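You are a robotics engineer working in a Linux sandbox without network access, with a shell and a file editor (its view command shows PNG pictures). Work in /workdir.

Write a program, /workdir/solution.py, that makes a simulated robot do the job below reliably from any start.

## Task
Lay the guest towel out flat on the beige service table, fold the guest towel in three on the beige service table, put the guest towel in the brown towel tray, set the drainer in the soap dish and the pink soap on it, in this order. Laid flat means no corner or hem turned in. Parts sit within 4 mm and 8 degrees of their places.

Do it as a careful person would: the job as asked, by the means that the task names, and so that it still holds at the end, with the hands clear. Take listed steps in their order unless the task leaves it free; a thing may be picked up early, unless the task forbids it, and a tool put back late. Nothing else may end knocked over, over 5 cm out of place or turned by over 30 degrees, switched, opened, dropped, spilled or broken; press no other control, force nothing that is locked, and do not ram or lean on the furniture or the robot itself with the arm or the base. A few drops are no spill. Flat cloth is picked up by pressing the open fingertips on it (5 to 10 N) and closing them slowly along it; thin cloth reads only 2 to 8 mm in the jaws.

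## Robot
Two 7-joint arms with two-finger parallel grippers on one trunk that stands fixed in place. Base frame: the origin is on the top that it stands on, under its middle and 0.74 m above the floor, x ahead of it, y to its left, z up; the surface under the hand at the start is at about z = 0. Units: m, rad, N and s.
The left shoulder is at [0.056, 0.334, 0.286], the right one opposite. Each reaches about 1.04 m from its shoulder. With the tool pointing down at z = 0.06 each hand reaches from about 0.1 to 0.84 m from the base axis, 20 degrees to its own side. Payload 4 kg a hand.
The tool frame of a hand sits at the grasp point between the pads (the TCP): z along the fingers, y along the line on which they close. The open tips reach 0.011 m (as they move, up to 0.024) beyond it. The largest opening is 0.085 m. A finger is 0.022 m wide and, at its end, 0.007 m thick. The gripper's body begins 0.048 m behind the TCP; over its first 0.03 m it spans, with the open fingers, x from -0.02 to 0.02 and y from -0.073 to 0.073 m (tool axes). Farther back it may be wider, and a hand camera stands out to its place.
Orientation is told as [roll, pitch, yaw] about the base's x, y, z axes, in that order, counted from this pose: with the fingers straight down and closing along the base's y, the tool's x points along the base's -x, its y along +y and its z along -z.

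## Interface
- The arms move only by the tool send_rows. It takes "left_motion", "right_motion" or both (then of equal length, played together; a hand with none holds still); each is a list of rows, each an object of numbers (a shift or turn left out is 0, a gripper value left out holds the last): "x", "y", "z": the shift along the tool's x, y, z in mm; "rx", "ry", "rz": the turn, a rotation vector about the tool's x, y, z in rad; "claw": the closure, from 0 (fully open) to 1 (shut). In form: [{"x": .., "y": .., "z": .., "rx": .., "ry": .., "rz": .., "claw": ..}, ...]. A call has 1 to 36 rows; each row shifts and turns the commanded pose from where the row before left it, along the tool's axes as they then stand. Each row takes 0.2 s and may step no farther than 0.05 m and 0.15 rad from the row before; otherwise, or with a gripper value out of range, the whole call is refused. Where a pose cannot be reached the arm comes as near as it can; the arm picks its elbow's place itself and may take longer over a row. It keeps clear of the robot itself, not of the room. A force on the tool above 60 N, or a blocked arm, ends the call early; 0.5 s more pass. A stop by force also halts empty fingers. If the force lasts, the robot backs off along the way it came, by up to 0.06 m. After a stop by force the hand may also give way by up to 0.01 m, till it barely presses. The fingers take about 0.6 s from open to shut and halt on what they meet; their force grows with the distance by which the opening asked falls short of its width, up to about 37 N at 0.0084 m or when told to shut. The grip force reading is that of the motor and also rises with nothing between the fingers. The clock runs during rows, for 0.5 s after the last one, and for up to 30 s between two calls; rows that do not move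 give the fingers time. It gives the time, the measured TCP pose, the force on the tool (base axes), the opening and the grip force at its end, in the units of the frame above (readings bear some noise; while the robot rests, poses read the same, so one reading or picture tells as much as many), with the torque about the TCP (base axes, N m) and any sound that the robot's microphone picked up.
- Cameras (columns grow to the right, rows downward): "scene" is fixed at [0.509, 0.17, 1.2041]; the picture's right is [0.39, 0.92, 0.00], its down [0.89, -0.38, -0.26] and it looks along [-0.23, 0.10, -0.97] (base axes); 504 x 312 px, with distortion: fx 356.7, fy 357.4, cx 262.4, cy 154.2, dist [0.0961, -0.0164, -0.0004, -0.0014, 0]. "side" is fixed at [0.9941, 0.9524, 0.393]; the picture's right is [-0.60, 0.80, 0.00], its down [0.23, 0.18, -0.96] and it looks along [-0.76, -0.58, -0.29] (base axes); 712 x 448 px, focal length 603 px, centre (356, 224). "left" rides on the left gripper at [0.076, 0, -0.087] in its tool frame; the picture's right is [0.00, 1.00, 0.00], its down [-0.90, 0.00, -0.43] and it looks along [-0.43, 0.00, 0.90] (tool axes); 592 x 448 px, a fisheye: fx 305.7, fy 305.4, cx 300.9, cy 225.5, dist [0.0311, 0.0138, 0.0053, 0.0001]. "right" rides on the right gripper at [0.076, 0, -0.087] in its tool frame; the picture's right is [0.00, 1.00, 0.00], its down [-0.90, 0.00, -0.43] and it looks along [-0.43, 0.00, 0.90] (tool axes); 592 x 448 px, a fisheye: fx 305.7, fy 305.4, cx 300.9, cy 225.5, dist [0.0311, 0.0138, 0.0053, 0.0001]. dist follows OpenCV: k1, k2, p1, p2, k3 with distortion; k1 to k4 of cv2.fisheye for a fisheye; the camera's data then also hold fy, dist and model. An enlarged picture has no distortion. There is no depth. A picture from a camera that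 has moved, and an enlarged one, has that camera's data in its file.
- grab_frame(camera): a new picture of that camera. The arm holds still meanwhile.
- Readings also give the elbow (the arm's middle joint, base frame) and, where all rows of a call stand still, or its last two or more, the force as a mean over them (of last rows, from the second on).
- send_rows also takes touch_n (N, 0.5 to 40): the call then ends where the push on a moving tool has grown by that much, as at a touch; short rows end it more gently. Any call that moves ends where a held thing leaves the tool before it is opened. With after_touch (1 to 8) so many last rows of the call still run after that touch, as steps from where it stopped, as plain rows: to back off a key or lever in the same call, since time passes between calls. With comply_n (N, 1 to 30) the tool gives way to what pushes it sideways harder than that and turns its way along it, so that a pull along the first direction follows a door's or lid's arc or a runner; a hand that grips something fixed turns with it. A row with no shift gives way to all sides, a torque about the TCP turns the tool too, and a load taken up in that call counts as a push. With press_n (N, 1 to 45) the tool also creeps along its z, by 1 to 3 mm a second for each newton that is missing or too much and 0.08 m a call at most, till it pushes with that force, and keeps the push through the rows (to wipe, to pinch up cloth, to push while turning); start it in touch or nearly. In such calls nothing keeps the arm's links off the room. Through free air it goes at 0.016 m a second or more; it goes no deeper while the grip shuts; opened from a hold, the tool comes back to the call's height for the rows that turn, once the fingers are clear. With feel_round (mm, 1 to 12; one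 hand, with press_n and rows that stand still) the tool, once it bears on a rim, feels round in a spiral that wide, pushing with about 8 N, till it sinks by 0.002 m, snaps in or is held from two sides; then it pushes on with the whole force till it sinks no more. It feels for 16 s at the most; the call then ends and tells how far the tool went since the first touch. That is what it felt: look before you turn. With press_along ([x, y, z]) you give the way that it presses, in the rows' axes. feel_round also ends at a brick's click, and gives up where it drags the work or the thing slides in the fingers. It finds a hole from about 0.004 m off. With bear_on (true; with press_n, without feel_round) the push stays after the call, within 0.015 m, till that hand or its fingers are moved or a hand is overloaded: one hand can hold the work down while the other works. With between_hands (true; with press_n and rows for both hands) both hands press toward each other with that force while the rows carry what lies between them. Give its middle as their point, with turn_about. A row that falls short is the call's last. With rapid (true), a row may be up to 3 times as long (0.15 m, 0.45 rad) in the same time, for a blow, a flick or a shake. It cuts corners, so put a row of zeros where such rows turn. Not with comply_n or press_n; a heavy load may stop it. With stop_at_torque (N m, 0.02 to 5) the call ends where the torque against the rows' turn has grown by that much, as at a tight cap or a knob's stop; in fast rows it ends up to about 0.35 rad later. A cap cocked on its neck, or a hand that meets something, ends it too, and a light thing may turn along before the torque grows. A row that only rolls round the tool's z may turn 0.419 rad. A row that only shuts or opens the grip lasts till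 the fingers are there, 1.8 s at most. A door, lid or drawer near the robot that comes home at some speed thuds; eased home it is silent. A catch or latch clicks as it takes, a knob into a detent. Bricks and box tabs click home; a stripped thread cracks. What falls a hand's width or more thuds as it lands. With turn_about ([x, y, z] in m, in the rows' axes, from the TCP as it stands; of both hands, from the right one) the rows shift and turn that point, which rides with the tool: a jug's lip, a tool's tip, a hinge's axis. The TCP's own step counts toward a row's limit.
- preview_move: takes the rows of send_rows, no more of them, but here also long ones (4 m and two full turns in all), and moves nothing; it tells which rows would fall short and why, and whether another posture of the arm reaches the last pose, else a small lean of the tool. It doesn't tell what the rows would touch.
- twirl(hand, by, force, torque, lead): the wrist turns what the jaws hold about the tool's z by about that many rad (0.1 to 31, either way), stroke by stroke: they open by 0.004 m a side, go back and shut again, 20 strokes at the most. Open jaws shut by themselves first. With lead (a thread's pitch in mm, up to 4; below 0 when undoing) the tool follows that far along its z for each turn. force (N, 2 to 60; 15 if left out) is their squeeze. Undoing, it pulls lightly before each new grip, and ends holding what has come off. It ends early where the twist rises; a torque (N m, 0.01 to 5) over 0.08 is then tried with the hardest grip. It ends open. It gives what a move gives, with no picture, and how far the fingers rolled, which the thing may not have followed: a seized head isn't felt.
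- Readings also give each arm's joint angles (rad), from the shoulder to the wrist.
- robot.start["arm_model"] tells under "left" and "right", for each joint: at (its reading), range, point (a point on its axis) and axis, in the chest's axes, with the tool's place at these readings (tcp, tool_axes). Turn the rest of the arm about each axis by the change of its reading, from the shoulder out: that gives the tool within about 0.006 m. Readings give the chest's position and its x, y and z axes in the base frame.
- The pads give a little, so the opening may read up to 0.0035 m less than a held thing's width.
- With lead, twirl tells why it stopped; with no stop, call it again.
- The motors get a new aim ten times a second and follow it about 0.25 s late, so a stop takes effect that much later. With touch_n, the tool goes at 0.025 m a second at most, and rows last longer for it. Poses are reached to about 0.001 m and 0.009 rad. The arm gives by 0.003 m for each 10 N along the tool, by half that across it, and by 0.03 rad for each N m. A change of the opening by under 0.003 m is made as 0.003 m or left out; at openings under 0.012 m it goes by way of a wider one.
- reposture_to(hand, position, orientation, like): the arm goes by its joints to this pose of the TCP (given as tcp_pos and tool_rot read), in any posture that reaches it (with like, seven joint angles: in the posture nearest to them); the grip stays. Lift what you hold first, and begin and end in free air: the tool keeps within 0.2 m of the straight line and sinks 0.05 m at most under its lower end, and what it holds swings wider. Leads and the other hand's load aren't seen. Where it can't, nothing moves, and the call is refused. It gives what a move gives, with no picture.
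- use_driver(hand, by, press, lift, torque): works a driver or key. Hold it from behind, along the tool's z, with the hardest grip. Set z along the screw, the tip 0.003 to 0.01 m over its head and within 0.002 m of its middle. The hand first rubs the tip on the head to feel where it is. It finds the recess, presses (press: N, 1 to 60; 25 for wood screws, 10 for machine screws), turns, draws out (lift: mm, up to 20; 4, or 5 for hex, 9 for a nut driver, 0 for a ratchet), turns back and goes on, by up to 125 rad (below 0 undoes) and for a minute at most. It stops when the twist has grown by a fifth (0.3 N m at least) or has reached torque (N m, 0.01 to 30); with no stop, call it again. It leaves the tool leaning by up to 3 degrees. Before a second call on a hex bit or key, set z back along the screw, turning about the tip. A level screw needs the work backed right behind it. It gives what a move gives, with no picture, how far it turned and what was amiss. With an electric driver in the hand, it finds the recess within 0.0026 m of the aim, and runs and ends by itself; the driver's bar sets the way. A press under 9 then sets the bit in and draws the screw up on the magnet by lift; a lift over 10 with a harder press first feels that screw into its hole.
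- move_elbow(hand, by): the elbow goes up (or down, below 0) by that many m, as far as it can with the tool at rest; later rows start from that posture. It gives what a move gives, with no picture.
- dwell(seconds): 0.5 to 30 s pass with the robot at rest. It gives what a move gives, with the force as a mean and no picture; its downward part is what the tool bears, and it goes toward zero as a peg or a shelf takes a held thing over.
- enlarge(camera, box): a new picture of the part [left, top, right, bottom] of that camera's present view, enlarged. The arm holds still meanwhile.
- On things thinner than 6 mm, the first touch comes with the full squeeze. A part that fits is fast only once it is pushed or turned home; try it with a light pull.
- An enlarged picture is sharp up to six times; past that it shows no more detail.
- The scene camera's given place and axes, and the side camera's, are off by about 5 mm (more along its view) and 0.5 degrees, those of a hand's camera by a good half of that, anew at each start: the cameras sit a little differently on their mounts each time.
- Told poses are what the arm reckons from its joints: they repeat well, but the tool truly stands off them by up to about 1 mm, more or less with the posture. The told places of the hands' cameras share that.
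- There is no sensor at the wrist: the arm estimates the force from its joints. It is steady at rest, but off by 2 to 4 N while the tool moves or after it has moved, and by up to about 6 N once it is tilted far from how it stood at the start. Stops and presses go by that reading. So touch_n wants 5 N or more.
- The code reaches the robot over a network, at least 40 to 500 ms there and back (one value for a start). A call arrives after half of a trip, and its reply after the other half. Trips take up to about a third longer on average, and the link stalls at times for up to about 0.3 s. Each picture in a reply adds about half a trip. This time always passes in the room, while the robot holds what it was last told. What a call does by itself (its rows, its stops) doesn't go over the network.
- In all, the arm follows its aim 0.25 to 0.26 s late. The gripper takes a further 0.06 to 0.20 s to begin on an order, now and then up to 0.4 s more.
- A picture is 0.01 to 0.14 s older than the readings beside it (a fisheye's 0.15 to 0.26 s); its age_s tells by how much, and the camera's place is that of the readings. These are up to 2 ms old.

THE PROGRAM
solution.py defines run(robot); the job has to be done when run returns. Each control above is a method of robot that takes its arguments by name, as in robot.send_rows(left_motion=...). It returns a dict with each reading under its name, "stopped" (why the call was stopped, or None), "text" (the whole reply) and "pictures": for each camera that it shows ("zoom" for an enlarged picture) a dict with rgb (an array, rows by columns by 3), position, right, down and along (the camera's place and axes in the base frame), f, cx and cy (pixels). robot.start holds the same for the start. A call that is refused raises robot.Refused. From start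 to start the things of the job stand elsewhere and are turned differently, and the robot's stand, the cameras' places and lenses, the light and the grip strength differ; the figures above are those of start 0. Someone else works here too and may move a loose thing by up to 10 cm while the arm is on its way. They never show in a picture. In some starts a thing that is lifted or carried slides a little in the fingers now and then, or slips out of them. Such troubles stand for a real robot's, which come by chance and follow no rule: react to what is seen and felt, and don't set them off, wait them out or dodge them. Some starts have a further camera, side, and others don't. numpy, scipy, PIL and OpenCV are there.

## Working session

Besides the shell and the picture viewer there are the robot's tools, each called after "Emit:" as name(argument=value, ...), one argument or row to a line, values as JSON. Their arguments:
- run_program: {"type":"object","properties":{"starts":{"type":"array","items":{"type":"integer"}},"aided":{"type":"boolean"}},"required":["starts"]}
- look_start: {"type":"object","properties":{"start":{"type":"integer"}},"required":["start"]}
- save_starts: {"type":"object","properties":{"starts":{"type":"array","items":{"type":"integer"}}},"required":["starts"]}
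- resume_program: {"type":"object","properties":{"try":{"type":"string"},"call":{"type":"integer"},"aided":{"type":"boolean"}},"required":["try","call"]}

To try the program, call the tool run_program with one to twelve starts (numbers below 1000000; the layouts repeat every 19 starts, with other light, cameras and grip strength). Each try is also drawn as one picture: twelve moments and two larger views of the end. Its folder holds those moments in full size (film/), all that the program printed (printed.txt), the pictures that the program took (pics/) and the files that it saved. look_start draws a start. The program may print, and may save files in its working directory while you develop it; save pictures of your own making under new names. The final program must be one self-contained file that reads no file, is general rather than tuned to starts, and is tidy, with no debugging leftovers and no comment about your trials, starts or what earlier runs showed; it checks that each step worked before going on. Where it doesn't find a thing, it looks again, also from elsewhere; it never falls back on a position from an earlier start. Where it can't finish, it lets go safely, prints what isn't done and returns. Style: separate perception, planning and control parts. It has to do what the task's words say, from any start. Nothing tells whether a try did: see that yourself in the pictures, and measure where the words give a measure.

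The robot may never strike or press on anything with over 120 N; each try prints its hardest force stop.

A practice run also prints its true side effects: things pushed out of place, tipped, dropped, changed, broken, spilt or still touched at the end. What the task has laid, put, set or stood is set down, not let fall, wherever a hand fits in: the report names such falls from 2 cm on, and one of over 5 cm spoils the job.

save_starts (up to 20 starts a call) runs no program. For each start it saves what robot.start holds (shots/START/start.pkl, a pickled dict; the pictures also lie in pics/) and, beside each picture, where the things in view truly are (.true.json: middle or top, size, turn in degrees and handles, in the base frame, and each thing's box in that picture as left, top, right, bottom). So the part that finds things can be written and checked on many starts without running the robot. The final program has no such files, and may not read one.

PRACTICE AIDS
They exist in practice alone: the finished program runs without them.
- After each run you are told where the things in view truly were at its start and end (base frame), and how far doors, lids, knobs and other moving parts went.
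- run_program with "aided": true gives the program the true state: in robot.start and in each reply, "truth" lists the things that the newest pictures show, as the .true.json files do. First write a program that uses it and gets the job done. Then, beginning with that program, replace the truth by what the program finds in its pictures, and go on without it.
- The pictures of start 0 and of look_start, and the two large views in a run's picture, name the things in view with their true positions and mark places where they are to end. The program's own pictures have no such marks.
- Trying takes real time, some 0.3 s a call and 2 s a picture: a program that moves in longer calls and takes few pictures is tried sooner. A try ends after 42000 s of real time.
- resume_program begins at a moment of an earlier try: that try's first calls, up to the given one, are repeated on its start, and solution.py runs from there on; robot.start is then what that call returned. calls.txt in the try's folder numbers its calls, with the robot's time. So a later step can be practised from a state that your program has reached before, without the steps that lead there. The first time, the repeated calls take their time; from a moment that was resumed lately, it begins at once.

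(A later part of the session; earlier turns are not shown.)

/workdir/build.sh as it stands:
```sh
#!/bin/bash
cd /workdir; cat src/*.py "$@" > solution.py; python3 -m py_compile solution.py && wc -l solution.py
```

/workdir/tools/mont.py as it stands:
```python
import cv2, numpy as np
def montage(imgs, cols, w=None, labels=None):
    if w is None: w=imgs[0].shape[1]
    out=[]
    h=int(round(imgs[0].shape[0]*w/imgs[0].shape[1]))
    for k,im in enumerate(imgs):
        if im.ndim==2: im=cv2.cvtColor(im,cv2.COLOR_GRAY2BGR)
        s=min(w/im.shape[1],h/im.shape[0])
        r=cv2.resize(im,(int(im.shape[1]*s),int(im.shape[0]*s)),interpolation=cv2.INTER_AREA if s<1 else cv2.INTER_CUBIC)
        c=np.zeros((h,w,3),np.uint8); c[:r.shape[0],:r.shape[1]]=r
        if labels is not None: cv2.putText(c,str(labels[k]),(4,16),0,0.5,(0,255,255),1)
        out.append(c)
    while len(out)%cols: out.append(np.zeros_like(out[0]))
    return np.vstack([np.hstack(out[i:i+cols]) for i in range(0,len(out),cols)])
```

```bash
cd /workdir; sed -n 95,234p src/24_planner.py; ./build.sh dev/dbg.py dev/drop.py
```

```text
        self.hands, self.things = hands, things
        self.arms = {hand: Arm(hands.robot.start, hand) for hand in HANDS}
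        self.rest_joints = {hand: self.arms[hand].follow(np.array([[-0.3, -0.08, 0, 1.9, 0, 1.0, 0]]),
                                                         rest_pose(hand)[None], 12)[0][0] for hand in HANDS}

    def walls(self):
        return [wall for name, margin in WALL_MARGINS.items() if name in self.things
                for wall in rim_walls(self.things[name], margin)]

    def solids(self):
        """What the hands keep clear of; the soap tray counts as full."""
        full = TRAY_FLOOR + SIZES["soap"][2]
        return self.walls() + [replace(box, top=full) for name, box in self.things.items() if name == "soap tray"]

    def rate(self, stages, count, solids=None, from_rest=False):
        """Each candidate's cost; infinite where it can't be played."""
        joints = self.rest_joints if from_rest else {hand: self.hands.joints(hand) for hand in HANDS}
        poses = {hand: rest_pose(hand) for hand in HANDS} if from_rest else self.hands.aim
        rehearsal = Rehearsal(self.arms, joints, poses, self.solids() if solids is None else solids, count)
        for paths in stages.values():
            rehearsal.play(paths)
        costs = np.full(count, np.inf)
        costs[rehearsal.alive] = rehearsal.costs()
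        return costs

    def choose(self, options, solids=None):
        """The cheapest plan among batches of candidates with their extra costs, or None."""
        best, least = None, np.inf
        for stages, extra in options:
            costs = self.rate(stages, len(extra), solids) + extra
            i = costs.argmin()
            if costs[i] < least:
                least = costs[i]
                best = {name: {hand: path[i % len(path)] for hand, path in paths.items()}
                        for name, paths in stages.items()}
        return best

    def approach(self, targets):
        """Rise, then go to the targets; a hand without one goes to rest."""
        return stage(**{hand: [altered(now, z=max(now[Z], HOVER)), targets.get(hand, rest_pose(hand))]
                        for hand, now in self.hands.aim.items()})

    def retreat(self):
        return self.choose([({"approach": self.approach({})}, np.zeros(1))])

    def _looking(self, hand, poses):
        return {"approach": self.approach({hand: poses}), "camera": stage(**{hand: [poses]})}

    def look(self, points):
        """A pose from which one hand's camera sees as many of the points as it can."""
        middle = at_height((points.min(0) + points.max(0)) / 2, 0.0)
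        turn, tilt, height = variants(11, 4, 6)
        options = []
        for hand in HANDS:
            lean = 0.2 * tilt[:, None] * unit(middle[XY] - BASES[hand])
            poses = viewing_pose(middle, 0.30 + 0.07 * height, easy_yaw(hand, middle[XY]) + 0.35 * (turn - 5), lean)
            axes = tool_axes(poses)
            camera = poses[:, :3] + axes @ CAMERA_PLACE
            local = (at_height(points, 0.0) - camera[:, None]) @ axes @ CAMERA_AXES.T
            flat = unit(local[..., :2]) * np.arctan2(norm(local[..., :2]), local[..., 2])[..., None]
            seen = clear_of_fingers(flat[..., 0], flat[..., 1] + 0.02) & (flat[..., 1] > -0.68) & (norm(flat) < 0.88)
            extra = 15 * (1 - seen.mean(1)) + 0.08 * height + 2 * norm(unit(camera - middle)[:, XY]) ** 2
            keep = np.argsort(extra)[:120]
            options.append((self._looking(hand, poses[keep]), extra[keep]))
        return self.choose(options)

    def close_look(self, hand, box, yaw):
        """A pose from which the hand's camera sees a small thing from close above, at about that yaw."""
        turn, tilt = variants(5, 4)
        lean = 0.15 * tilt[:, None] * unit(box.centre - BASES[hand])
        poses = viewing_pose(at_height(box.centre, box.top), CLOSE_VIEW, yaw + 0.3 * (turn - 2), lean)
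        return self.choose([(self._looking(hand, poses), 0.3 * np.abs(turn - 2) + 0.6 * tilt)])

    def transfer(self, hand, name, goal):
        """Grip a small thing by two sides, carry it low over the others and set it down as the goal stands.

        A thing on edge is taken by its ends and leant over, so that it lies down flat when let go.
        """
        thing, others = self.things[name], [self.things[other] for other in SMALL if other != name]
        side, tilt, offset, high = variants(4, 5, 3, 2)
        yaw = nearest_turn(thing.angle + side * math.pi / 2, easy_yaw(hand, thing.centre), 2 * math.pi)
        span = np.where(side % 2, thing.length, thing.width)
        spot = thing.centre + 0.012 * (offset - 1)[:, None] * heading(yaw)
        fingers = np.array([spot + x * heading(yaw) + sign * (span / 2 + y)[:, None] * normal(heading(yaw))
                            for x in (-0.012, 0.0, 0.012) for y in np.linspace(0, 2 * FINGER_ROOM, 5)
                            for sign in (1, -1)])
        floor = np.max([box.top * (box.distance(fingers) < 0).any(0)
                        for box in others + rim_walls(self.things["soap tray"])], 0)
        lifted = np.maximum(floor + 0.002 - tip_rise(span) - (thing.top - GRIP_DEPTH[name]), 0)
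        grip = pose(spot, thing.top - GRIP_DEPTH[name] + lifted, yaw, np.minimum(span + 2 * FINGER_ROOM, OPEN),
                    0.15 * (tilt - 2)[:, None] * heading(yaw))
        held = altered(grip, gap=span)
        put = moved_with(held, thing, goal)
        put[:, LEAN] -= thing.on_edge * TOPPLING * heading(put[:, YAW])
        bottom = max(thing.bottom, *(box.top for box in others)) + CARRY_ROOM + 0.04 * high
        level = grip[:, Z] + bottom - thing.bottom
        free = altered(put, gap=np.minimum(span + 1.5 * FINGER_ROOM, OPEN))
        over = altered(grip, z=thing.top + 0.02, gap=OPEN)
        stages = {
            "approach": self.approach({hand: altered(over, z=HOVER)}),
            "over": stage(**{hand: [over]}),
            "descend": stage(**{hand: [altered(grip, z=thing.top + 0.004)]}),
            "touch": stage(**{hand: [grip]}),
            "grip": stage(**{hand: [held]}),
            "carry": stage(**{hand: [altered(held, z=level), altered(put, z=level), altered(put, rise=CARRY_ROOM)]}),
            "put": stage(**{hand: [put]}),
            "release": stage(**{hand: [free, altered(free, z=HOVER)]}),
        }
        extra = 300 * lifted + side % 2 + 0.5 * np.abs(tilt - 2) + 0.7 * np.abs(offset - 1) + 6 * high
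        extra[(span > OPEN - 0.012) | (GRIP_DEPTH[name] - lifted - tip_rise(span) < 0.004)] = np.inf
        extra[thing.on_edge & (side % 2 == 0)] = np.inf
        return self.choose([(stages, extra)], self.walls())

    def free_place(self, name):
        """A small thing's box where it has the most room on the soap tray."""
        tray = self.things["soap tray"]
        spots = tray.world(np.linspace((-tray.length / 2, 0.0), (tray.length / 2, 0.0), 53))
        others = [self.things[other] for other in SMALL if other != name] + rim_walls(tray)
        rooms = np.min([box.distance(spots) for box in others], 0)
        roomiest = spots[rooms > rooms.max() - 0.002]
        centre = roomiest[norm(roomiest - self.things[name].centre).argmin()]
        return standing_at(self.things, name, centre, tray.angle + math.pi / 2)

    def slide(self, hand, name):
        """Set both fingertips on a small thing and draw it towards its free place."""
        thing = self.things[name]
        way = self.free_place(name).centre - thing.centre
        yaw = nearest_turn(thing.angle + math.pi / 2, easy_yaw(hand, thing.centre) - math.pi / 2) + [0, math.pi]
        start = low_pose(hand, thing.centre, thing.top - 0.01, yaw, thing.length / 3)
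        end = altered(start, unit(way) * min(norm(way), LONGEST_SLIDE))
        stages = {
            "approach": self.approach({hand: altered(start, z=HOVER)}),
            "descend": stage(**{hand: [altered(start, rise=0.04)]}),
            "touch": stage(**{hand: [start]}),
            "slide": stage(**{hand: [end]}),
            "release": stage(**{hand: [altered(end, z=HOVER), altered(end, z=HOVER, gap=OPEN)]}),
        }
        return self.choose([(stages, np.zeros(2))], self.walls())


2111 solution.py
```

Emit:
run_program(
  starts=[0,4,9,13,17,18,24,33,2,7],
  aided=true,
)

```text
start 0: the program ran to its end; ended at 377 s after 248 calls; force stops 0; side effects: none; picture: runs/032_start0/film.png
truly, at the start (base frame, m): guest towel middle [0.077, 0.527, 0.024], its own corners [[0.2, 0.541, 0.007], [0.141, 0.628, 0.007], [-0.047, 0.54, 0.024], [-0.012, 0.42, 0.048]], 27% lying open; beige service table top [0.18, 0.2, 0.0], turned 90.0 degrees; towel tray top [0.324, -0.174, 0.004], turned 96.0 degrees; soap drainer middle [0.43, 0.564, 0.014], turned 180.0 degrees; guest soap middle [0.43, 0.644, 0.015], turned 180.0 degrees; laundry tub middle [0.075, 0.529, 0.033], turned 115.0 degrees; brown towel tray middle [0.324, -0.174, 0.011], turned 96.0 degrees; soap tray middle [0.43, 0.55, 0.006], turned 90.0 degrees
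truly, at the end (base frame, m): guest towel middle [0.077, 0.527, 0.024], its own corners [[0.2, 0.541, 0.007], [0.141, 0.628, 0.007], [-0.047, 0.54, 0.024], [-0.012, 0.42, 0.048]], 27% lying open; beige service table top [0.18, 0.2, 0.0], turned 90.0 degrees; towel tray top [0.324, -0.174, 0.004], turned 96.0 degrees; soap drainer middle [0.429, 0.47, 0.019], turned -180.0 degrees; guest soap middle [0.429, 0.47, 0.04], turned 180.0 degrees; soap dish middle [0.429, 0.47, 0.012], turned 180.0 degrees; soap tray middle [0.43, 0.55, 0.006], turned 90.0 degrees; brown towel tray middle [0.324, -0.174, 0.011], turned 96.0 degrees

start 4: the program ran to its end; ended at 326 s after 245 calls; force stops 0; side effects: none; picture: runs/032_start4/film.png
truly, at the start (base frame, m): guest towel middle [0.324, 0.195, 0.024], its own corners [[0.447, 0.19, 0.007], [0.403, 0.285, 0.007], [0.204, 0.227, 0.024], [0.22, 0.103, 0.048]], 27% lying open; beige service table top [0.33, -0.15, 0.0], turned 90.0 degrees; towel tray top [0.477, -0.377, 0.004], turned 107.0 degrees; soap drainer middle [0.58, 0.214, 0.014], turned 180.0 degrees; guest soap middle [0.58, 0.294, 0.015], turned 180.0 degrees; laundry tub middle [0.322, 0.197, 0.033], turned 106.0 degrees; soap tray middle [0.58, 0.2, 0.006], turned 90.0 degrees; soap dish middle [0.58, 0.12, 0.012], turned 180.0 degrees
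truly, at the end (base frame, m): guest towel middle [0.324, 0.195, 0.024], its own corners [[0.447, 0.19, 0.007], [0.403, 0.285, 0.007], [0.204, 0.227, 0.024], [0.22, 0.103, 0.048]], 27% lying open; beige service table top [0.33, -0.15, 0.0], turned 90.0 degrees; towel tray top [0.477, -0.377, 0.004], turned 107.0 degrees; soap drainer middle [0.58, 0.121, 0.019], turned 180.0 degrees; guest soap middle [0.582, 0.121, 0.04], turned 180.0 degrees; brown towel tray middle [0.477, -0.377, 0.011], turned 107.0 degrees; laundry tub middle [0.322, 0.197, 0.033], turned 106.0 degrees; soap tray middle [0.58, 0.2, 0.006], turned 90.0 degrees
Trying again: the drainer did not come to stand in its place

start 9: the program ran to its end; ended at 400 s after 274 calls; force stops 0; side effects: none; picture: runs/032_start9/film.png
truly, at the start (base frame, m): guest towel middle [0.445, 0.4, 0.024], its own corners [[0.449, 0.276, 0.007], [0.54, 0.328, 0.007], [0.467, 0.522, 0.024], [0.346, 0.496, 0.048]], 27% lying open; beige service table top [0.269, 0.085, 0.0], turned 45.0 degrees; towel tray top [0.193, -0.203, 0.004], turned 46.0 degrees; soap drainer middle [0.703, 0.165, 0.014], turned 135.0 degrees; guest soap middle [0.759, 0.222, 0.015], turned 135.0 degrees; laundry tub middle [0.447, 0.402, 0.033], turned 20.0 degrees; soap dish middle [0.636, 0.099, 0.012], turned 135.0 degrees; brown towel tray middle [0.193, -0.203, 0.011], turned 46.0 degrees; soap tray middle [0.693, 0.156, 0.006], turned 45.0 degrees
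truly, at the end (base frame, m): guest towel middle [0.445, 0.4, 0.024], its own corners [[0.449, 0.276, 0.007], [0.54, 0.328, 0.007], [0.467, 0.522, 0.024], [0.346, 0.496, 0.048]], 27% lying open; beige service table top [0.269, 0.085, 0.0], turned 45.0 degrees; towel tray top [0.193, -0.203, 0.004], turned 46.0 degrees; soap drainer middle [0.638, 0.099, 0.019], turned 135.0 degrees; guest soap middle [0.636, 0.098, 0.04], turned 136.0 degrees; laundry tub middle [0.447, 0.402, 0.033], turned 20.0 degrees; brown towel tray middle [0.193, -0.203, 0.011], turned 46.0 degrees
Trying again: the load slipped out of the fingers

start 13: the program ran to its end; ended at 335 s after 242 calls; force stops 0; side effects: none; picture: runs/032_start13/film.png
truly, at the start (base frame, m): guest towel middle [0.291, 0.197, 0.024], its own corners [[0.406, 0.15, 0.007], [0.396, 0.255, 0.007], [0.189, 0.267, 0.024], [0.163, 0.145, 0.048]], 26% lying open; beige service table top [0.33, -0.15, 0.0], turned 90.0 degrees; towel tray top [0.501, -0.38, 0.004], turned 108.0 degrees; soap drainer middle [0.58, 0.214, 0.014], turned 180.0 degrees; guest soap middle [0.58, 0.294, 0.015], turned 180.0 degrees; laundry tub middle [0.29, 0.199, 0.033], turned 86.0 degrees; soap dish middle [0.58, 0.12, 0.012], turned 180.0 degrees; soap tray middle [0.58, 0.2, 0.006], turned 90.0 degrees
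truly, at the end (base frame, m): guest towel middle [0.291, 0.197, 0.024], its own corners [[0.406, 0.15, 0.007], [0.396, 0.255, 0.007], [0.189, 0.267, 0.024], [0.163, 0.145, 0.048]], 26% lying open; beige service table top [0.33, -0.15, 0.0], turned 90.0 degrees; towel tray top [0.501, -0.38, 0.004], turned 108.0 degrees; soap drainer middle [0.58, 0.119, 0.019], turned 180.0 degrees; guest soap middle [0.578, 0.118, 0.04], turned -180.0 degrees; brown towel tray middle [0.501, -0.38, 0.011], turned 108.0 degrees; laundry tub middle [0.29, 0.199, 0.033], turned 86.0 degrees; soap tray middle [0.58, 0.2, 0.006], turned 90.0 degrees

start 17: the program ran to its end; ended at 364 s after 250 calls; force stops 0; side effects: none; picture: runs/032_start17/film.png
truly, at the start (base frame, m): guest towel middle [0.304, 0.207, 0.024], its own corners [[0.427, 0.188, 0.007], [0.393, 0.287, 0.007], [0.188, 0.252, 0.024], [0.191, 0.128, 0.048]], 26% lying open; beige service table top [0.33, -0.15, 0.0], turned 90.0 degrees; towel tray top [0.469, -0.421, 0.004], turned 111.0 degrees; soap drainer middle [0.58, 0.214, 0.014], turned 180.0 degrees; guest soap middle [0.58, 0.294, 0.015], turned 180.0 degrees; soap dish middle [0.58, 0.12, 0.012], turned 180.0 degrees; soap tray middle [0.58, 0.2, 0.006], turned 90.0 degrees; laundry tub middle [0.303, 0.209, 0.033], turned 100.0 degrees; brown towel tray middle [0.469, -0.421, 0.011], turned 111.0 degrees
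truly, at the end (base frame, m): guest towel middle [0.304, 0.207, 0.024], its own corners [[0.427, 0.188, 0.007], [0.393, 0.287, 0.007], [0.188, 0.252, 0.024], [0.191, 0.128, 0.048]], 26% lying open; beige service table top [0.33, -0.15, 0.0], turned 90.0 degrees; towel tray top [0.469, -0.421, 0.004], turned 111.0 degrees; soap drainer middle [0.579, 0.119, 0.019], turned 180.0 degrees; guest soap middle [0.579, 0.118, 0.04], turned 179.0 degrees; brown towel tray middle [0.469, -0.421, 0.011], turned 111.0 degrees; laundry tub middle [0.303, 0.209, 0.033], turned 100.0 degrees; soap tray middle [0.58, 0.2, 0.006], turned 90.0 degrees

start 18: the program ran to its end; ended at 356 s after 236 calls; force stops 0; side effects: none; picture: runs/032_start18/film.png
truly, at the start (base frame, m): guest towel middle [0.255, 0.202, 0.024], its own corners [[0.359, 0.136, 0.007], [0.368, 0.241, 0.007], [0.166, 0.289, 0.024], [0.119, 0.174, 0.048]], 26% lying open; beige service table top [0.33, -0.15, 0.0], turned 90.0 degrees; towel tray top [0.495, -0.499, 0.004], turned 98.0 degrees; soap drainer middle [0.58, 0.214, 0.014], turned 180.0 degrees; guest soap middle [0.58, 0.294, 0.015], turned 180.0 degrees; soap tray middle [0.58, 0.2, 0.006], turned 90.0 degrees; laundry tub middle [0.254, 0.205, 0.033], turned 76.0 degrees; soap dish middle [0.58, 0.12, 0.012], turned 180.0 degrees
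truly, at the end (base frame, m): guest towel middle [0.255, 0.202, 0.024], its own corners [[0.359, 0.136, 0.007], [0.368, 0.241, 0.007], [0.166, 0.289, 0.024], [0.119, 0.174, 0.048]], 26% lying open; beige service table top [0.33, -0.15, 0.0], turned 90.0 degrees; towel tray top [0.495, -0.499, 0.004], turned 98.0 degrees; soap drainer middle [0.578, 0.121, 0.019], turned -180.0 degrees; guest soap middle [0.578, 0.12, 0.04], turned -180.0 degrees; brown towel tray middle [0.495, -0.499, 0.011], turned 98.0 degrees; laundry tub middle [0.254, 0.205, 0.033], turned 76.0 degrees; soap tray middle [0.58, 0.2, 0.006], turned 90.0 degrees

start 24: the program ran to its end; ended at 441 s after 273 calls; force stops 0; side effects: none; picture: runs/032_start24/film.png
truly, at the start (base frame, m): guest towel middle [0.466, 0.4, 0.024], its own corners [[0.482, 0.277, 0.007], [0.568, 0.338, 0.007], [0.476, 0.524, 0.024], [0.357, 0.485, 0.048]], 26% lying open; beige service table top [0.269, 0.085, 0.0], turned 45.0 degrees; towel tray top [0.231, -0.206, 0.004], turned 44.0 degrees; soap drainer middle [0.703, 0.166, 0.014], turned 135.0 degrees; guest soap middle [0.759, 0.222, 0.015], turned 135.0 degrees; laundry tub middle [0.467, 0.401, 0.033], turned 26.0 degrees; brown towel tray middle [0.231, -0.206, 0.011], turned 44.0 degrees; soap dish middle [0.636, 0.099, 0.012], turned 135.0 degrees
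truly, at the end (base frame, m): guest towel middle [0.466, 0.4, 0.024], its own corners [[0.482, 0.277, 0.007], [0.568, 0.338, 0.007], [0.476, 0.524, 0.024], [0.357, 0.485, 0.048]], 26% lying open; beige service table top [0.269, 0.085, 0.0], turned 45.0 degrees; towel tray top [0.231, -0.206, 0.004], turned 44.0 degrees; soap drainer middle [0.637, 0.099, 0.019], turned 135.0 degrees; guest soap middle [0.637, 0.099, 0.04], turned 136.0 degrees; laundry tub middle [0.467, 0.401, 0.033], turned 26.0 degrees; brown towel tray middle [0.231, -0.206, 0.011], turned 44.0 degrees

start 33: the program ran to its end; ended at 387 s after 242 calls; force stops 0; side effects: none; picture: runs/032_start33/film.png
truly, at the start (base frame, m): guest towel middle [0.332, 0.214, 0.024], its own corners [[0.447, 0.168, 0.007], [0.436, 0.273, 0.007], [0.229, 0.283, 0.024], [0.204, 0.161, 0.048]], 26% lying open; beige service table top [0.33, -0.15, 0.0], turned 90.0 degrees; towel tray top [0.498, -0.501, 0.004], turned 100.0 degrees; soap drainer middle [0.58, 0.214, 0.014], turned 180.0 degrees; guest soap middle [0.58, 0.294, 0.015], turned 180.0 degrees; soap dish middle [0.58, 0.12, 0.012], turned 180.0 degrees; soap tray middle [0.58, 0.2, 0.006], turned 90.0 degrees; laundry tub middle [0.331, 0.216, 0.033], turned 87.0 degrees
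truly, at the end (base frame, m): guest towel middle [0.332, 0.214, 0.024], its own corners [[0.447, 0.168, 0.007], [0.436, 0.273, 0.007], [0.229, 0.283, 0.024], [0.204, 0.161, 0.048]], 26% lying open; beige service table top [0.33, -0.15, 0.0], turned 90.0 degrees; towel tray top [0.498, -0.501, 0.004], turned 100.0 degrees; soap drainer middle [0.58, 0.118, 0.019], turned 180.0 degrees; guest soap middle [0.581, 0.118, 0.04], turned -180.0 degrees; brown towel tray middle [0.498, -0.501, 0.011], turned 100.0 degrees; laundry tub middle [0.331, 0.216, 0.033], turned 87.0 degrees; soap tray middle [0.58, 0.2, 0.006], turned 90.0 degrees

start 2: the program ran to its end; ended at 443 s after 298 calls; force stops 0; side effects: none; picture: runs/032_start2/film.png
truly, at the start (base frame, m): guest towel middle [0.278, 0.201, 0.024], its own corners [[0.39, 0.149, 0.007], [0.385, 0.254, 0.007], [0.179, 0.276, 0.024], [0.147, 0.156, 0.048]], 26% lying open; beige service table top [0.33, -0.15, 0.0], turned 90.0 degrees; towel tray top [0.469, -0.415, 0.004], turned 92.0 degrees; soap drainer middle [0.58, 0.214, 0.014], turned 180.0 degrees; guest soap middle [0.58, 0.294, 0.015], turned 180.0 degrees; laundry tub middle [0.277, 0.203, 0.033], turned 84.0 degrees; soap dish middle [0.58, 0.12, 0.012], turned 180.0 degrees; soap tray middle [0.58, 0.2, 0.006], turned 90.0 degrees
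truly, at the end (base frame, m): guest towel middle [0.278, 0.201, 0.024], its own corners [[0.39, 0.149, 0.007], [0.385, 0.254, 0.007], [0.179, 0.276, 0.024], [0.147, 0.156, 0.048]], 26% lying open; beige service table top [0.33, -0.15, 0.0], turned 90.0 degrees; towel tray top [0.469, -0.415, 0.004], turned 92.0 degrees; soap drainer middle [0.579, 0.12, 0.019], turned -180.0 degrees; guest soap middle [0.579, 0.119, 0.04], turned -180.0 degrees; brown towel tray middle [0.469, -0.415, 0.011], turned 92.0 degrees; laundry tub middle [0.277, 0.203, 0.033], turned 84.0 degrees; soap tray middle [0.58, 0.2, 0.006], turned 90.0 degrees
Trying again: the load slipped out of the fingers

start 7: the program crashed; ended at 257 s after 191 calls; force stops 0; side effects: none; picture: runs/032_start7/film.png
truly, at the start (base frame, m): guest towel middle [0.306, 0.186, 0.024], its own corners [[0.411, 0.119, 0.007], [0.42, 0.224, 0.007], [0.218, 0.273, 0.024], [0.17, 0.158, 0.048]], 27% lying open; beige service table top [0.33, -0.15, 0.0], turned 90.0 degrees; towel tray top [0.466, -0.427, 0.004], turned 104.0 degrees; soap drainer middle [0.58, 0.214, 0.014], turned 180.0 degrees; guest soap middle [0.58, 0.294, 0.015], turned 180.0 degrees; laundry tub middle [0.306, 0.188, 0.033], turned 76.0 degrees; soap tray middle [0.58, 0.2, 0.006], turned 90.0 degrees; soap dish middle [0.58, 0.12, 0.012], turned 180.0 degrees; brown towel tray middle [0.466, -0.427, 0.011], turned 104.0 degrees
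truly, at the end (base frame, m): guest towel middle [0.306, 0.186, 0.024], its own corners [[0.411, 0.119, 0.007], [0.42, 0.224, 0.007], [0.218, 0.273, 0.024], [0.17, 0.158, 0.048]], 27% lying open; beige service table top [0.33, -0.15, 0.0], turned 90.0 degrees; towel tray top [0.466, -0.427, 0.004], turned 104.0 degrees; soap drainer middle [0.579, 0.222, 0.033], turned 180.0 degrees; guest soap middle [0.58, 0.294, 0.015], turned -180.0 degrees; brown towel tray middle [0.466, -0.427, 0.011], turned 104.0 degrees
Trying again: the drainer is not in sight
Trying again: the drainer is not in sight
Trying again: the drainer is not in sight
Trying again: the drainer is not in sight
Trying again: the drainer is not in sight
Trying again: the drainer is not in sight
Trying again: the drainer is not in sight
Traceback (most recent call last):
  File "solution.py", line 2097, in run
    ok = job.persist(step, 8); job.lookout.inspect(hand, 'drainer'); state(f'RESULT drainer ok {ok} steps {n[0]}')
                               ~~~~~~~~~~~~~~~~~~~^^^^^^^^^^^^^^^^^
  File "solution.py", line 1942, in <lambda>
    setattr(cls, name, lambda self, *a, **k: f(old, self, *a, **k))
                                             ~^^^^^^^^^^^^^^^^^^^^
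  File "solution.py", line 1979, in _
    b = old(self, hand, name); log(f"INSPECT [{CALLS[0]}] t={self.hands.reading['t']} {name}", err(b, name), self.camera_errors); return b
  File "solution.py", line 1565, in inspect
    raise Setback(f"the {name} is not in sight")
<run_path>.Setback: the drainer is not in sight
```

```bash
cd /workdir; for s in 0 4 9 13 17 18 24 33 2 7; do echo "== $s"; grep -E "^ST (DROP|RES)|staging" runs/032_start$s/log.txt | cut -c1-220; done
```

```text
== 0
ST DROPPED drainer at 55 [46] dish [-80.901   1.533] z 12 yaw 180.0 | drainer [-8.901  1.399] z 22 yaw 170.0 | soap [93.099  1.21 ] z 15 yaw 180.0
ST RESULT drainer ok True steps 2 [76] dish [-80.899   2.533] z 12 yaw 180.0 | drainer [-80.897   3.533] z 19 yaw -180.0 | soap [93.099  1.21 ] z 15 yaw 180.0
ST DROPPED soap at 31 [93] dish [-80.899   2.533] z 12 yaw 180.0 | drainer [-80.897   3.533] z 19 yaw -180.0 | soap [-5.888  8.394] z 25 yaw 169.0
ST RESULT soap ok True steps 3 [127] dish [-80.901   1.533] z 12 yaw 180.0 | drainer [-80.897   3.533] z 19 yaw -180.0 | soap [-79.897   3.531] z 40 yaw 180.0
ST DROPPED drainer at 46 [168] dish [-80.899   2.533] z 12 yaw -180.0 | drainer [-16.905  -0.586] z 22 yaw 170.0 | soap [93.097  0.21 ] z 15 yaw -180.0
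ST RESULT drainer ok True steps 3 [206] dish [-80.899   2.533] z 12 yaw 180.0 | drainer [-80.899   2.533] z 19 yaw -180.0 | soap [93.097  0.21 ] z 15 yaw -180.0
ST DROPPED soap at 36 [223] dish [-80.899   2.533] z 12 yaw 180.0 | drainer [-80.899   2.533] z 19 yaw -180.0 | soap [17.093 -1.649] z 15 yaw 178.0
ST RESULT soap ok True steps 2 [243] dish [-80.899   2.533] z 12 yaw 180.0 | drainer [-80.899   2.533] z 19 yaw -180.0 | soap [-80.899   2.533] z 40 yaw 180.0
== 4
ST DROPPED drainer at 47 [46] dish [-81.445   0.413] z 12 yaw -180.0 | drainer [-2.455  7.519] z 14 yaw -178.0 | soap [92.555  0.646] z 15 yaw -180.0
ST RESULT drainer ok True steps 1 [64] dish [-81.445   0.413] z 12 yaw -180.0 | drainer [-81.444  -0.587] z 19 yaw 180.0 | soap [92.555  0.646] z 15 yaw -180.0
staging trouble the soap is not where it was seen
ST DROPPED soap at 32 [93] dish [-81.445   0.413] z 12 yaw -180.0 | drainer [-81.444  -0.587] z 19 yaw 180.0 | soap [24.563 -5.445] z 15 yaw 173.0
ST RESULT soap ok True steps 2 [113] dish [-81.445   0.413] z 12 yaw -180.0 | drainer [-81.444  -0.587] z 19 yaw 180.0 | soap [-80.443  -1.586] z 40 yaw 180.0
ST DROPPED drainer at 12 [154] dish [-81.445   0.413] z 12 yaw -180.0 | drainer [-75.443  -1.579] z 25 yaw -173.0 | soap [92.556 -0.354] z 15 yaw 180.0
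ST RESULT drainer ok True steps 3 [203] dish [-81.445   0.413] z 12 yaw -180.0 | drainer [-80.445   0.414] z 19 yaw 180.0 | soap [92.556 -0.354] z 15 yaw 180.0
ST DROPPED soap at 45 [220] dish [-81.445   0.413] z 12 yaw -180.0 | drainer [-80.445   0.414] z 19 yaw 180.0 | soap [ 10.577 -16.464] z 15 yaw -164.0
ST RESULT soap ok True steps 2 [240] dish [-81.445   0.413] z 12 yaw -180.0 | drainer [-80.445   0.414] z 19 yaw 180.0 | soap [-80.443  -1.586] z 40 yaw 180.0
== 9
ST DROPPED drainer at 29 [46] dish [-83.267   0.301] z 12 yaw 135.0 | drainer [-67.711   0.326] z 26 yaw 139.0 | soap [90.681  0.574] z 15 yaw 135.0
ST RESULT drainer ok True steps 2 [80] dish [-83.267   0.301] z 12 yaw 135.0 | drainer [-83.267   0.301] z 19 yaw 135.0 | soap [90.681  0.574] z 15 yaw 135.0
staging trouble the load slipped out of the fingers
ST DROPPED soap at 27 [111] dish [-83.267   0.301] z 12 yaw 135.0 | drainer [-82.561   1.01 ] z 19 yaw 135.0 | soap [-57.11    3.878] z 40 yaw 138.0
ST RESULT soap ok True steps 3 [145] dish [-83.267   0.301] z 12 yaw 135.0 | drainer [-81.853   0.304] z 19 yaw 135.0 | soap [-82.559  -0.405] z 40 yaw 135.0
ST DROPPED drainer at 16 [186] dish [-83.267   0.301] z 12 yaw 135.0 | drainer [-70.537  -1.093] z 30 yaw 141.0 | soap [91.387  1.282] z 15 yaw 134.0
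ST RESULT drainer ok True steps 2 [216] dish [-83.267   0.301] z 12 yaw 135.0 | drainer [-83.265  -1.113] z 19 yaw 135.0 | soap [91.387  1.282] z 15 yaw 134.0
staging trouble the load slipped out of the fingers
ST DROPPED soap at 49 [249] dish [-83.267   0.301] z 12 yaw 135.0 | drainer [-83.973  -0.407] z 19 yaw 135.0 | soap [-26.69   -5.267] z 23 yaw 136.0
ST RESULT soap ok True steps 2 [269] dish [-83.267   0.301] z 12 yaw 135.0 | drainer [-81.851  -1.111] z 19 yaw 135.0 | soap [-83.973  -0.407] z 40 yaw 136.0
== 13
ST DROPPED drainer at 55 [46] dish [-82.765   1.656] z 12 yaw -180.0 | drainer [-10.743   5.227] z 14 yaw 175.0 | soap [91.232  0.618] z 15 yaw -180.0
ST RESULT drainer ok True steps 2 [76] dish [-82.765   1.656] z 12 yaw 180.0 | drainer [-83.765   1.662] z 19 yaw 180.0 | soap [91.232  0.618] z 15 yaw 180.0
ST DROPPED soap at 36 [93] dish [-82.765   1.656] z 12 yaw -180.0 | drainer [-83.765   1.662] z 19 yaw 180.0 | soap [23.328 17.024] z 15 yaw -164.0
ST RESULT soap ok True steps 2 [113] dish [-82.765   1.656] z 12 yaw -180.0 | drainer [-83.765   1.662] z 19 yaw 180.0 | soap [-82.771   0.656] z 40 yaw 180.0
ST DROPPED drainer at 69 [154] dish [-82.765   1.656] z 12 yaw 180.0 | drainer [-14.814  -6.749] z 14 yaw 177.0 | soap [90.232  0.624] z 15 yaw 180.0
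ST RESULT drainer ok True steps 2 [184] dish [-82.765   1.656] z 12 yaw 180.0 | drainer [-83.759   2.662] z 19 yaw 180.0 | soap [90.232  0.624] z 15 yaw 180.0
ST DROPPED soap at 28 [201] dish [-82.765   1.656] z 12 yaw 180.0 | drainer [-83.759   2.662] z 19 yaw 180.0 | soap [-16.701  12.262] z 25 yaw 179.0
ST RESULT soap ok True steps 3 [237] dish [-82.765   1.656] z 12 yaw 180.0 | drainer [-83.765   1.662] z 19 yaw 180.0 | soap [-84.753   3.668] z 40 yaw -180.0
== 17
ST DROPPED drainer at 70 [46] dish [-81.536  -0.53 ] z 12 yaw -180.0 | drainer [-12.53    3.369] z 14 yaw -177.0 | soap [92.464 -0.785] z 15 yaw -180.0
ST RESULT drainer ok True steps 2 [76] dish [-81.536  -0.53 ] z 12 yaw 180.0 | drainer [-81.535   0.47 ] z 19 yaw 180.0 | soap [92.464 -0.785] z 15 yaw 180.0
ST DROPPED soap at 42 [93] dish [-81.536  -0.53 ] z 12 yaw 180.0 | drainer [-81.535   0.47 ] z 19 yaw 180.0 | soap [11.487 15.334] z 15 yaw -161.0
ST RESULT soap ok True steps 2 [113] dish [-81.536  -0.53 ] z 12 yaw 180.0 | drainer [-81.535   0.47 ] z 19 yaw 180.0 | soap [-82.533   1.471] z 40 yaw 179.0
ST DROPPED drainer at 56 [154] dish [-81.536  -0.53 ] z 12 yaw 180.0 | drainer [-16.526   6.375] z 22 yaw -176.0 | soap [92.461 -2.785] z 15 yaw 180.0
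ST RESULT drainer ok True steps 3 [192] dish [-81.536  -0.53 ] z 12 yaw 180.0 | drainer [-82.535   0.471] z 19 yaw 180.0 | soap [92.461 -2.785] z 15 yaw 180.0
ST DROPPED soap at 27 [209] dish [-81.536  -0.53 ] z 12 yaw 180.0 | drainer [-82.535   0.471] z 19 yaw 180.0 | soap [-55.523   8.432] z 40 yaw -178.0
ST RESULT soap ok True steps 3 [245] dish [-81.536  -0.53 ] z 12 yaw 180.0 | drainer [-82.535   0.471] z 19 yaw 180.0 | soap [-83.535   0.473] z 40 yaw 179.0
== 18
ST DROPPED drainer at 79 [46] dish [-81.663  -1.435] z 12 yaw -180.0 | drainer [-2.666 -0.225] z 14 yaw -175.0 | soap [92.337 -0.972] z 15 yaw -180.0
ST RESULT drainer ok True steps 1 [62] dish [-81.663  -1.435] z 12 yaw -180.0 | drainer [-81.665  -0.435] z 19 yaw -180.0 | soap [92.337 -0.972] z 15 yaw -180.0
staging trouble the soap is not where it was seen
ST DROPPED soap at 42 [91] dish [-81.663  -1.435] z 12 yaw -180.0 | drainer [-81.668   0.565] z 19 yaw 180.0 | soap [ 5.342 -3.203] z 15 yaw 157.0
ST RESULT soap ok True steps 2 [109] dish [-81.663  -1.435] z 12 yaw -180.0 | drainer [-81.668   0.565] z 19 yaw 180.0 | soap [-80.668   0.568] z 40 yaw -180.0
ST DROPPED drainer at 23 [150] dish [-81.668   0.565] z 12 yaw 180.0 | drainer [-59.647  -7.376] z 30 yaw -176.0 | soap [91.337 -0.975] z 15 yaw 180.0
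ST RESULT drainer ok True steps 2 [180] dish [-81.665  -0.435] z 12 yaw -180.0 | drainer [-80.668   0.568] z 19 yaw -180.0 | soap [91.337 -0.975] z 15 yaw 180.0
ST DROPPED soap at 37 [197] dish [-81.668   0.565] z 12 yaw -180.0 | drainer [-80.668   0.568] z 19 yaw -180.0 | soap [-12.66   -2.251] z 25 yaw 180.0
ST RESULT soap ok True steps 3 [231] dish [-81.665  -0.435] z 12 yaw -180.0 | drainer [-80.668   0.568] z 19 yaw -180.0 | soap [-81.668   0.565] z 40 yaw -180.0
== 24
ST DROPPED drainer at 47 [46] dish [-80.751   0.715] z 12 yaw 135.0 | drainer [-17.812  -2.71 ] z 22 yaw 136.0 | soap [93.197  1.02 ] z 15 yaw 135.0
ST RESULT drainer ok True steps 3 [84] dish [-80.751   0.715] z 12 yaw 135.0 | drainer [-80.751   0.715] z 19 yaw 135.0 | soap [93.197  1.02 ] z 15 yaw 135.0
ST DROPPED soap at 30 [101] dish [-80.751   0.715] z 12 yaw 135.0 | drainer [-80.043   0.009] z 19 yaw 135.0 | soap [-7.232 12.158] z 25 yaw 130.0
ST RESULT soap ok True steps 3 [135] dish [-80.043   0.009] z 12 yaw 135.0 | drainer [-80.043   0.009] z 19 yaw 135.0 | soap [-80.043   0.009] z 40 yaw 135.0
ST DROPPED drainer at 26 [176] dish [-80.043   0.009] z 12 yaw 135.0 | drainer [-55.305   6.417] z 30 yaw 132.0 | soap [93.903  1.728] z 15 yaw 134.0
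ST RESULT drainer ok True steps 2 [206] dish [-80.043   0.009] z 12 yaw 135.0 | drainer [-80.043   0.009] z 19 yaw 135.0 | soap [93.903  1.728] z 15 yaw 134.0
staging trouble the soap is not where it was seen
ST DROPPED soap at 31 [234] dish [-80.043   0.009] z 12 yaw 135.0 | drainer [-80.043   0.009] z 19 yaw 135.0 | soap [-10.746   0.131] z 25 yaw 137.0
ST RESULT soap ok True steps 3 [268] dish [-80.043   0.009] z 12 yaw 135.0 | drainer [-80.043   0.009] z 19 yaw 135.0 | soap [-80.043   0.009] z 40 yaw 136.0
== 33
ST DROPPED drainer at 15 [46] dish [-79.799   2.639] z 12 yaw -180.0 | drainer [-64.804   4.678] z 30 yaw 174.0 | soap [94.201  3.093] z 15 yaw -180.0
ST RESULT drainer ok True steps 2 [76] dish [-79.799   2.639] z 12 yaw 180.0 | drainer [-79.799   2.639] z 19 yaw -179.0 | soap [94.201  3.093] z 15 yaw -180.0
ST DROPPED soap at 37 [93] dish [-79.799   2.639] z 12 yaw 180.0 | drainer [-79.799   2.639] z 19 yaw -179.0 | soap [-13.775  -6.189] z 25 yaw -176.0
ST RESULT soap ok True steps 3 [129] dish [-79.799   2.639] z 12 yaw 180.0 | drainer [-79.799   2.639] z 19 yaw -179.0 | soap [-80.799   2.636] z 40 yaw -179.0
ST DROPPED drainer at 9 [170] dish [-79.799   2.639] z 12 yaw 180.0 | drainer [-79.799   2.639] z 24 yaw 177.0 | soap [94.198  4.093] z 15 yaw -180.0
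ST RESULT drainer ok True steps 2 [200] dish [-79.799   2.639] z 12 yaw 180.0 | drainer [-81.799   2.633] z 19 yaw 180.0 | soap [94.198  4.093] z 15 yaw -180.0
ST DROPPED soap at 38 [217] dish [-79.799   2.639] z 12 yaw 180.0 | drainer [-81.799   2.633] z 19 yaw 180.0 | soap [7.193 5.866] z 15 yaw 155.0
ST RESULT soap ok True steps 2 [237] dish [-79.799   2.639] z 12 yaw 180.0 | drainer [-81.799   2.633] z 19 yaw 180.0 | soap [-81.796   1.633] z 40 yaw -180.0
== 2
ST DROPPED drainer at 33 [46] dish [-80.626  -1.236] z 12 yaw -180.0 | drainer [-48.622  -3.164] z 30 yaw -175.0 | soap [93.373 -0.842] z 15 yaw -180.0
ST RESULT drainer ok True steps 4 [106] dish [-80.626  -1.236] z 12 yaw -180.0 | drainer [-80.626  -1.236] z 19 yaw -180.0 | soap [93.373 -0.842] z 15 yaw 180.0
staging trouble the soap is not where it was seen
ST DROPPED soap at 43 [135] dish [-80.626  -1.236] z 12 yaw -180.0 | drainer [-80.626  -1.236] z 19 yaw -180.0 | soap [-9.629 -0.076] z 25 yaw 176.0
ST RESULT soap ok True steps 3 [169] dish [-80.626  -1.236] z 12 yaw -180.0 | drainer [-80.626  -1.236] z 19 yaw -180.0 | soap [-81.626  -1.238] z 40 yaw -180.0
ST DROPPED drainer at 49 [210] dish [-80.626  -1.236] z 12 yaw 180.0 | drainer [-6.631  0.931] z 14 yaw 172.0 | soap [93.371  0.158] z 15 yaw 180.0
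ST RESULT drainer ok True steps 2 [240] dish [-80.626  -1.236] z 12 yaw -180.0 | drainer [-80.628  -0.236] z 19 yaw -180.0 | soap [93.371  0.158] z 15 yaw 180.0
ST DROPPED soap at 48 [257] dish [-80.626  -1.236] z 12 yaw -180.0 | drainer [-80.628  -0.236] z 19 yaw -180.0 | soap [-6.656 11.931] z 25 yaw -176.0
ST RESULT soap ok True steps 3 [293] dish [-80.626  -1.236] z 12 yaw -180.0 | drainer [-80.628  -0.236] z 19 yaw -180.0 | soap [-81.628  -0.238] z 40 yaw -180.0
== 7
ST DROPPED drainer at 28 [46] dish [-80.012   1.351] z 12 yaw -180.0 | drainer [-60.014   0.306] z 27 yaw 179.0 | soap [93.988  0.957] z 15 yaw 180.0
```

```bash
cd /workdir; grep -n -A60 "DROPPED drainer" runs/032_start7/log.txt | tail -90 | cut -c1-200; ls runs/032_start7/pics | tail -70 | head -40
```

```text
30:ST DROPPED drainer at 28 [46] dish [-80.012   1.351] z 12 yaw -180.0 | drainer [-60.014   0.306] z 27 yaw 179.0 | soap [93.988  0.957] z 15 yaw 180.0
31-   find [48] drainer h 0.21 match 0.70 [0.578 0.139] err mm [-2.759 -0.731] deg 0.4 top -22.0
32-   find [50] drainer h 0.22 match 0.85 [0.582 0.138] err mm [ 1.008 -1.758] deg 0.5 top -17.0
33-INSPECT [50] t=79.7 drainer err mm [ 1.008 -1.758] deg 0.5 top -17.0 {'left': array([-0.,  0.])}
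34-  > transfer drainer {'exactly': False} [50]
35-     grip plan [ 0.582  0.138  0.017  3.133 -0.     0.     0.073] put [0.581 0.21  0.012 3.144 0.    0.    0.057]
36-   find [53] drainer h 0.16 match 0.87 [0.577 0.139] err mm [-3.603 -1.407] deg 1.1 top -17.0
37-     gripped 0.0554 22.5 [ 0.542 -0.593  1.271]
38-     lower [58] left 0.0016 stopped in row 4 (left hand): the force on the tool changed by as much as was asked; the commanded pose now lies on the row's line, as far along as the tool got [0.6, -0
39-     release [58] {'left': (0.034, 0.0)}
40-   find [62] drainer h 0.21 match 0.26 [0.561 0.24 ] err mm [-18.139  18.094] deg 0.2 top -37.0
41-   find [64] drainer h 0.37 match 0.36 [0.594 0.262] err mm [15.012 40.075] deg -88.6 top -37.0
42-   find [66] drainer h 0.44 match 0.37 [0.578 0.263] err mm [-0.83 41.24] deg 89.7 top -37.0
43-   find [68] drainer h 0.58 match 0.25 [0.582 0.263] err mm [ 2.573 41.257] deg -88.4 top -37.0
44-   find [70] drainer h 0.65 match 0.24 [0.592 0.239] err mm [12.734 17.063] deg -1.7 top -37.0
45-   find [72] drainer h 0.65 match 0.23 [0.592 0.24 ] err mm [13.17  17.619] deg 5.0 top -37.0
46-LETGO [72] <run_path>.Setback: the drainer is not in sight {'left': 0.0851, 'right': 0.0851}
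47-  STATE {'drainer': (array([ -1., 102.]), 0.0, 0.061), 'soap': (array([ 1., 72.]), 0.0, 0.026)} wall 523 cpu 12
48-   find [79] drainer h 0.21 match 0.24 [0.583 0.24 ] err mm [ 3.946 17.806] deg -0.1 top -37.0
49-   find [81] drainer h 0.37 match 0.38 [0.581 0.264] err mm [ 1.583 41.938] deg -90.0 top -37.0
50-   find [83] drainer h 0.44 match 0.35 [0.578 0.264] err mm [-1.417 41.851] deg 89.4 top -37.0
51-   find [85] drainer h 0.58 match 0.19 [0.581 0.241] err mm [ 1.701 19.188] deg -0.2 top -37.0
52-   find [87] drainer h 0.65 match 0.24 [0.591 0.242] err mm [11.849 19.576] deg -1.0 top -37.0
53-   find [89] drainer h 0.65 match 0.24 [0.592 0.239] err mm [13.365 16.9  ] deg 5.5 top -37.0
54-LETGO [89] <run_path>.Setback: the drainer is not in sight {'left': 0.0851, 'right': 0.0851}
55-  STATE {'drainer': (array([ -1., 102.]), 0.0, 0.061), 'soap': (array([ 1., 72.]), 0.0, 0.026)} wall 618 cpu 15
56-   find [96] drainer h 0.21 match 0.22 [0.582 0.24 ] err mm [ 3.16  17.718] deg -0.0 top -37.0
57-   find [98] drainer h 0.37 match 0.38 [0.579 0.263] err mm [ 0.428 41.443] deg 89.4 top -37.0
58-   find [100] drainer h 0.44 match 0.36 [0.578 0.263] err mm [-0.513 41.402] deg 89.7 top -37.0
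59-   find [102] drainer h 0.58 match 0.20 [0.581 0.241] err mm [ 1.678 18.806] deg 0.4 top -37.0
60-   find [104] drainer h 0.65 match 0.24 [0.588 0.242] err mm [ 8.929 19.802] deg -1.1 top -37.0
61-   find [106] drainer h 0.65 match 0.27 [0.582 0.238] err mm [ 3.255 15.905] deg 4.8 top -37.0
62-LETGO [106] <run_path>.Setback: the drainer is not in sight {'left': 0.0851, 'right': 0.0851}
63-  STATE {'drainer': (array([ -1., 102.]), 0.0, 0.061), 'soap': (array([ 1., 72.]), 0.0, 0.026)} wall 716 cpu 18
64-   find [113] drainer h 0.21 match 0.22 [0.582 0.24 ] err mm [ 2.956 18.292] deg -0.1 top -37.0
65-   find [115] drainer h 0.37 match 0.39 [0.578 0.263] err mm [-1.061 41.485] deg 89.3 top -37.0
66-   find [117] drainer h 0.44 match 0.24 [0.572 0.242] err mm [-7.045 19.582] deg 0.7 top -37.0
67-   find [119] drainer h 0.58 match 0.24 [0.583 0.263] err mm [ 3.814 40.672] deg -88.4 top -37.0
68-   find [121] drainer h 0.65 match 0.24 [0.591 0.241] err mm [11.572 18.515] deg -1.4 top -37.0
69-   find [123] drainer h 0.65 match 0.24 [0.584 0.241] err mm [ 5.306 18.527] deg 2.6 top -37.0
70-LETGO [123] <run_path>.Setback: the drainer is not in sight {'left': 0.0851, 'right': 0.0851}
71-  STATE {'drainer': (array([ -1., 102.]), 0.0, 0.061), 'soap': (array([ 1., 72.]), 0.0, 0.026)} wall 817 cpu 21
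72-   find [130] drainer h 0.21 match 0.23 [0.582 0.24 ] err mm [ 3.478 17.628] deg -0.0 top -37.0
73-   find [132] drainer h 0.37 match 0.39 [0.58  0.264] err mm [ 0.571 41.52 ] deg 89.5 top -37.0
74-   find [134] drainer h 0.44 match 0.24 [0.572 0.241] err mm [-6.585 19.329] deg 0.6 top -37.0
75-   find [136] drainer h 0.58 match 0.24 [0.578 0.264] err mm [-0.571 41.617] deg 88.6 top -37.0
76-   find [138] drainer h 0.65 match 0.23 [0.589 0.24 ] err mm [10.314 18.362] deg -1.8 top -37.0
77-   find [140] drainer h 0.65 match 0.22 [0.591 0.24 ] err mm [11.624 17.756] deg 5.0 top -37.0
78-LETGO [140] <run_path>.Setback: the drainer is not in sight {'left': 0.0851, 'right': 0.0851}
79-  STATE {'drainer': (array([ -1., 102.]), 0.0, 0.061), 'soap': (array([ 1., 72.]), 0.0, 0.026)} wall 911 cpu 24
80-   find [147] drainer h 0.21 match 0.22 [0.583 0.24 ] err mm [ 3.692 17.573] deg -0.1 top -37.0
81-   find [149] drainer h 0.37 match 0.38 [0.579 0.264] err mm [-0.331 41.534] deg 89.9 top -37.0
82-   find [151] drainer h 0.44 match 0.25 [0.571 0.242] err mm [-7.54  19.501] deg 0.8 top -37.0
83-   find [153] drainer h 0.58 match 0.25 [0.58  0.265] err mm [ 1.214 42.518] deg -89.1 top -37.0
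84-   find [155] drainer h 0.65 match 0.23 [0.589 0.239] err mm [10.159 17.219] deg -1.4 top -37.0
85-   find [157] drainer h 0.65 match 0.23 [0.591 0.238] err mm [11.838 15.839] deg 4.5 top -37.0
86-LETGO [157] <run_path>.Setback: the drainer is not in sight {'left': 0.0851, 'right': 0.0851}
87-  STATE {'drainer': (array([ -1., 102.]), 0.0, 0.061), 'soap': (array([ 1., 72.]), 0.0, 0.026)} wall 1014 cpu 27
88-   find [164] drainer h 0.21 match 0.23 [0.582 0.24 ] err mm [ 3.239 17.805] deg -0.4 top -37.0
89-   find [166] drainer h 0.37 match 0.38 [0.58  0.264] err mm [ 0.576 42.035] deg 89.7 top -37.0
90-   find [168] drainer h 0.44 match 0.36 [0.578 0.264] err mm [-1.001 41.653] deg 89.7 top -37.0
117_left.json
117_left.png
120_left.json
120_left.png
122_left.json
122_left.png
124_left.json
124_left.png
126_left.json
126_left.png
135_left.json
135_left.png
137_left.json
137_left.png
139_left.json
139_left.png
141_left.json
141_left.png
144_left.json
144_left.png
146_left.json
146_left.png
154_left.json
154_left.png
156_left.json
156_left.png
158_left.json
158_left.png
161_left.json
161_left.png
163_left.json
163_left.png
165_left.json
165_left.png
173_left.json
173_left.png
175_left.json
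175_left.png
177_left.json
177_left.png
```

```bash
cd /workdir; ls runs/032_start7/pics | head -70 | grep png | tr '\n' ' '; cat tools/late.py; python3 tools/late.py 032 7 44 66 520
```

```text
000_left.png 000_right.png 000_scene.png 000_side.png 005_scene.png 007_left.png 008_scene.png 010_right.png 011_scene.png 013_left.png 015_left.png 018_left.png 021_left.png 024_left.png 026_left.png 029_left.png 031_left.png 033_left.png 036_left.png 038_left.png 042_left.png 056_scene.png 058_left.png 060_left.png 064_left.png 075_left.png 077_left.png 080_left.png 082_left.png 084_left.png 087_left.png 095_left.png 097_left.png 100_left.png 102_left.png # the hand pictures of a try from a call on
import sys,glob,os; sys.path.insert(0,os.path.dirname(__file__))
from mont import *
d=f'/workdir/runs/{int(sys.argv[1]):03d}_start{sys.argv[2]}'; a,b=int(sys.argv[3]),int(sys.argv[4])
calls=[l.split() for l in open(d+'/calls.txt') if l[0].isdigit()]; grabs=[c for c in calls if c[3]=='grab_frame']
F=[f for f in sorted(glob.glob(d+'/pics/*.png'),key=lambda f:int(f.split('/')[-1].split('_')[0])) if not f.split('/')[-1].startswith('000')]
ims=[]
for c,f in zip(grabs,F):
    if a<=int(c[0])<=b:
        im=cv2.imread(f); cv2.putText(im,f'#{c[0]} {os.path.basename(f)}',(4,24),0,0.8,(0,0,255),2); ims.append(im)
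w=int(sys.argv[5]) if len(sys.argv)>5 else 310
cv2.imwrite('/workdir/view/m.jpg',montage(ims,1900//w,w),[1,88])
print(' '.join(f'{c[0]}{c[3][0]}' for c in calls if a<=int(c[0])<=b))
44r 45r 46g 47s 48g 49s 50g 51s 52s 53g 54s 55s 56s 57s 58s 59s 60s 61s 62g 63s 64g 65s 66g
```

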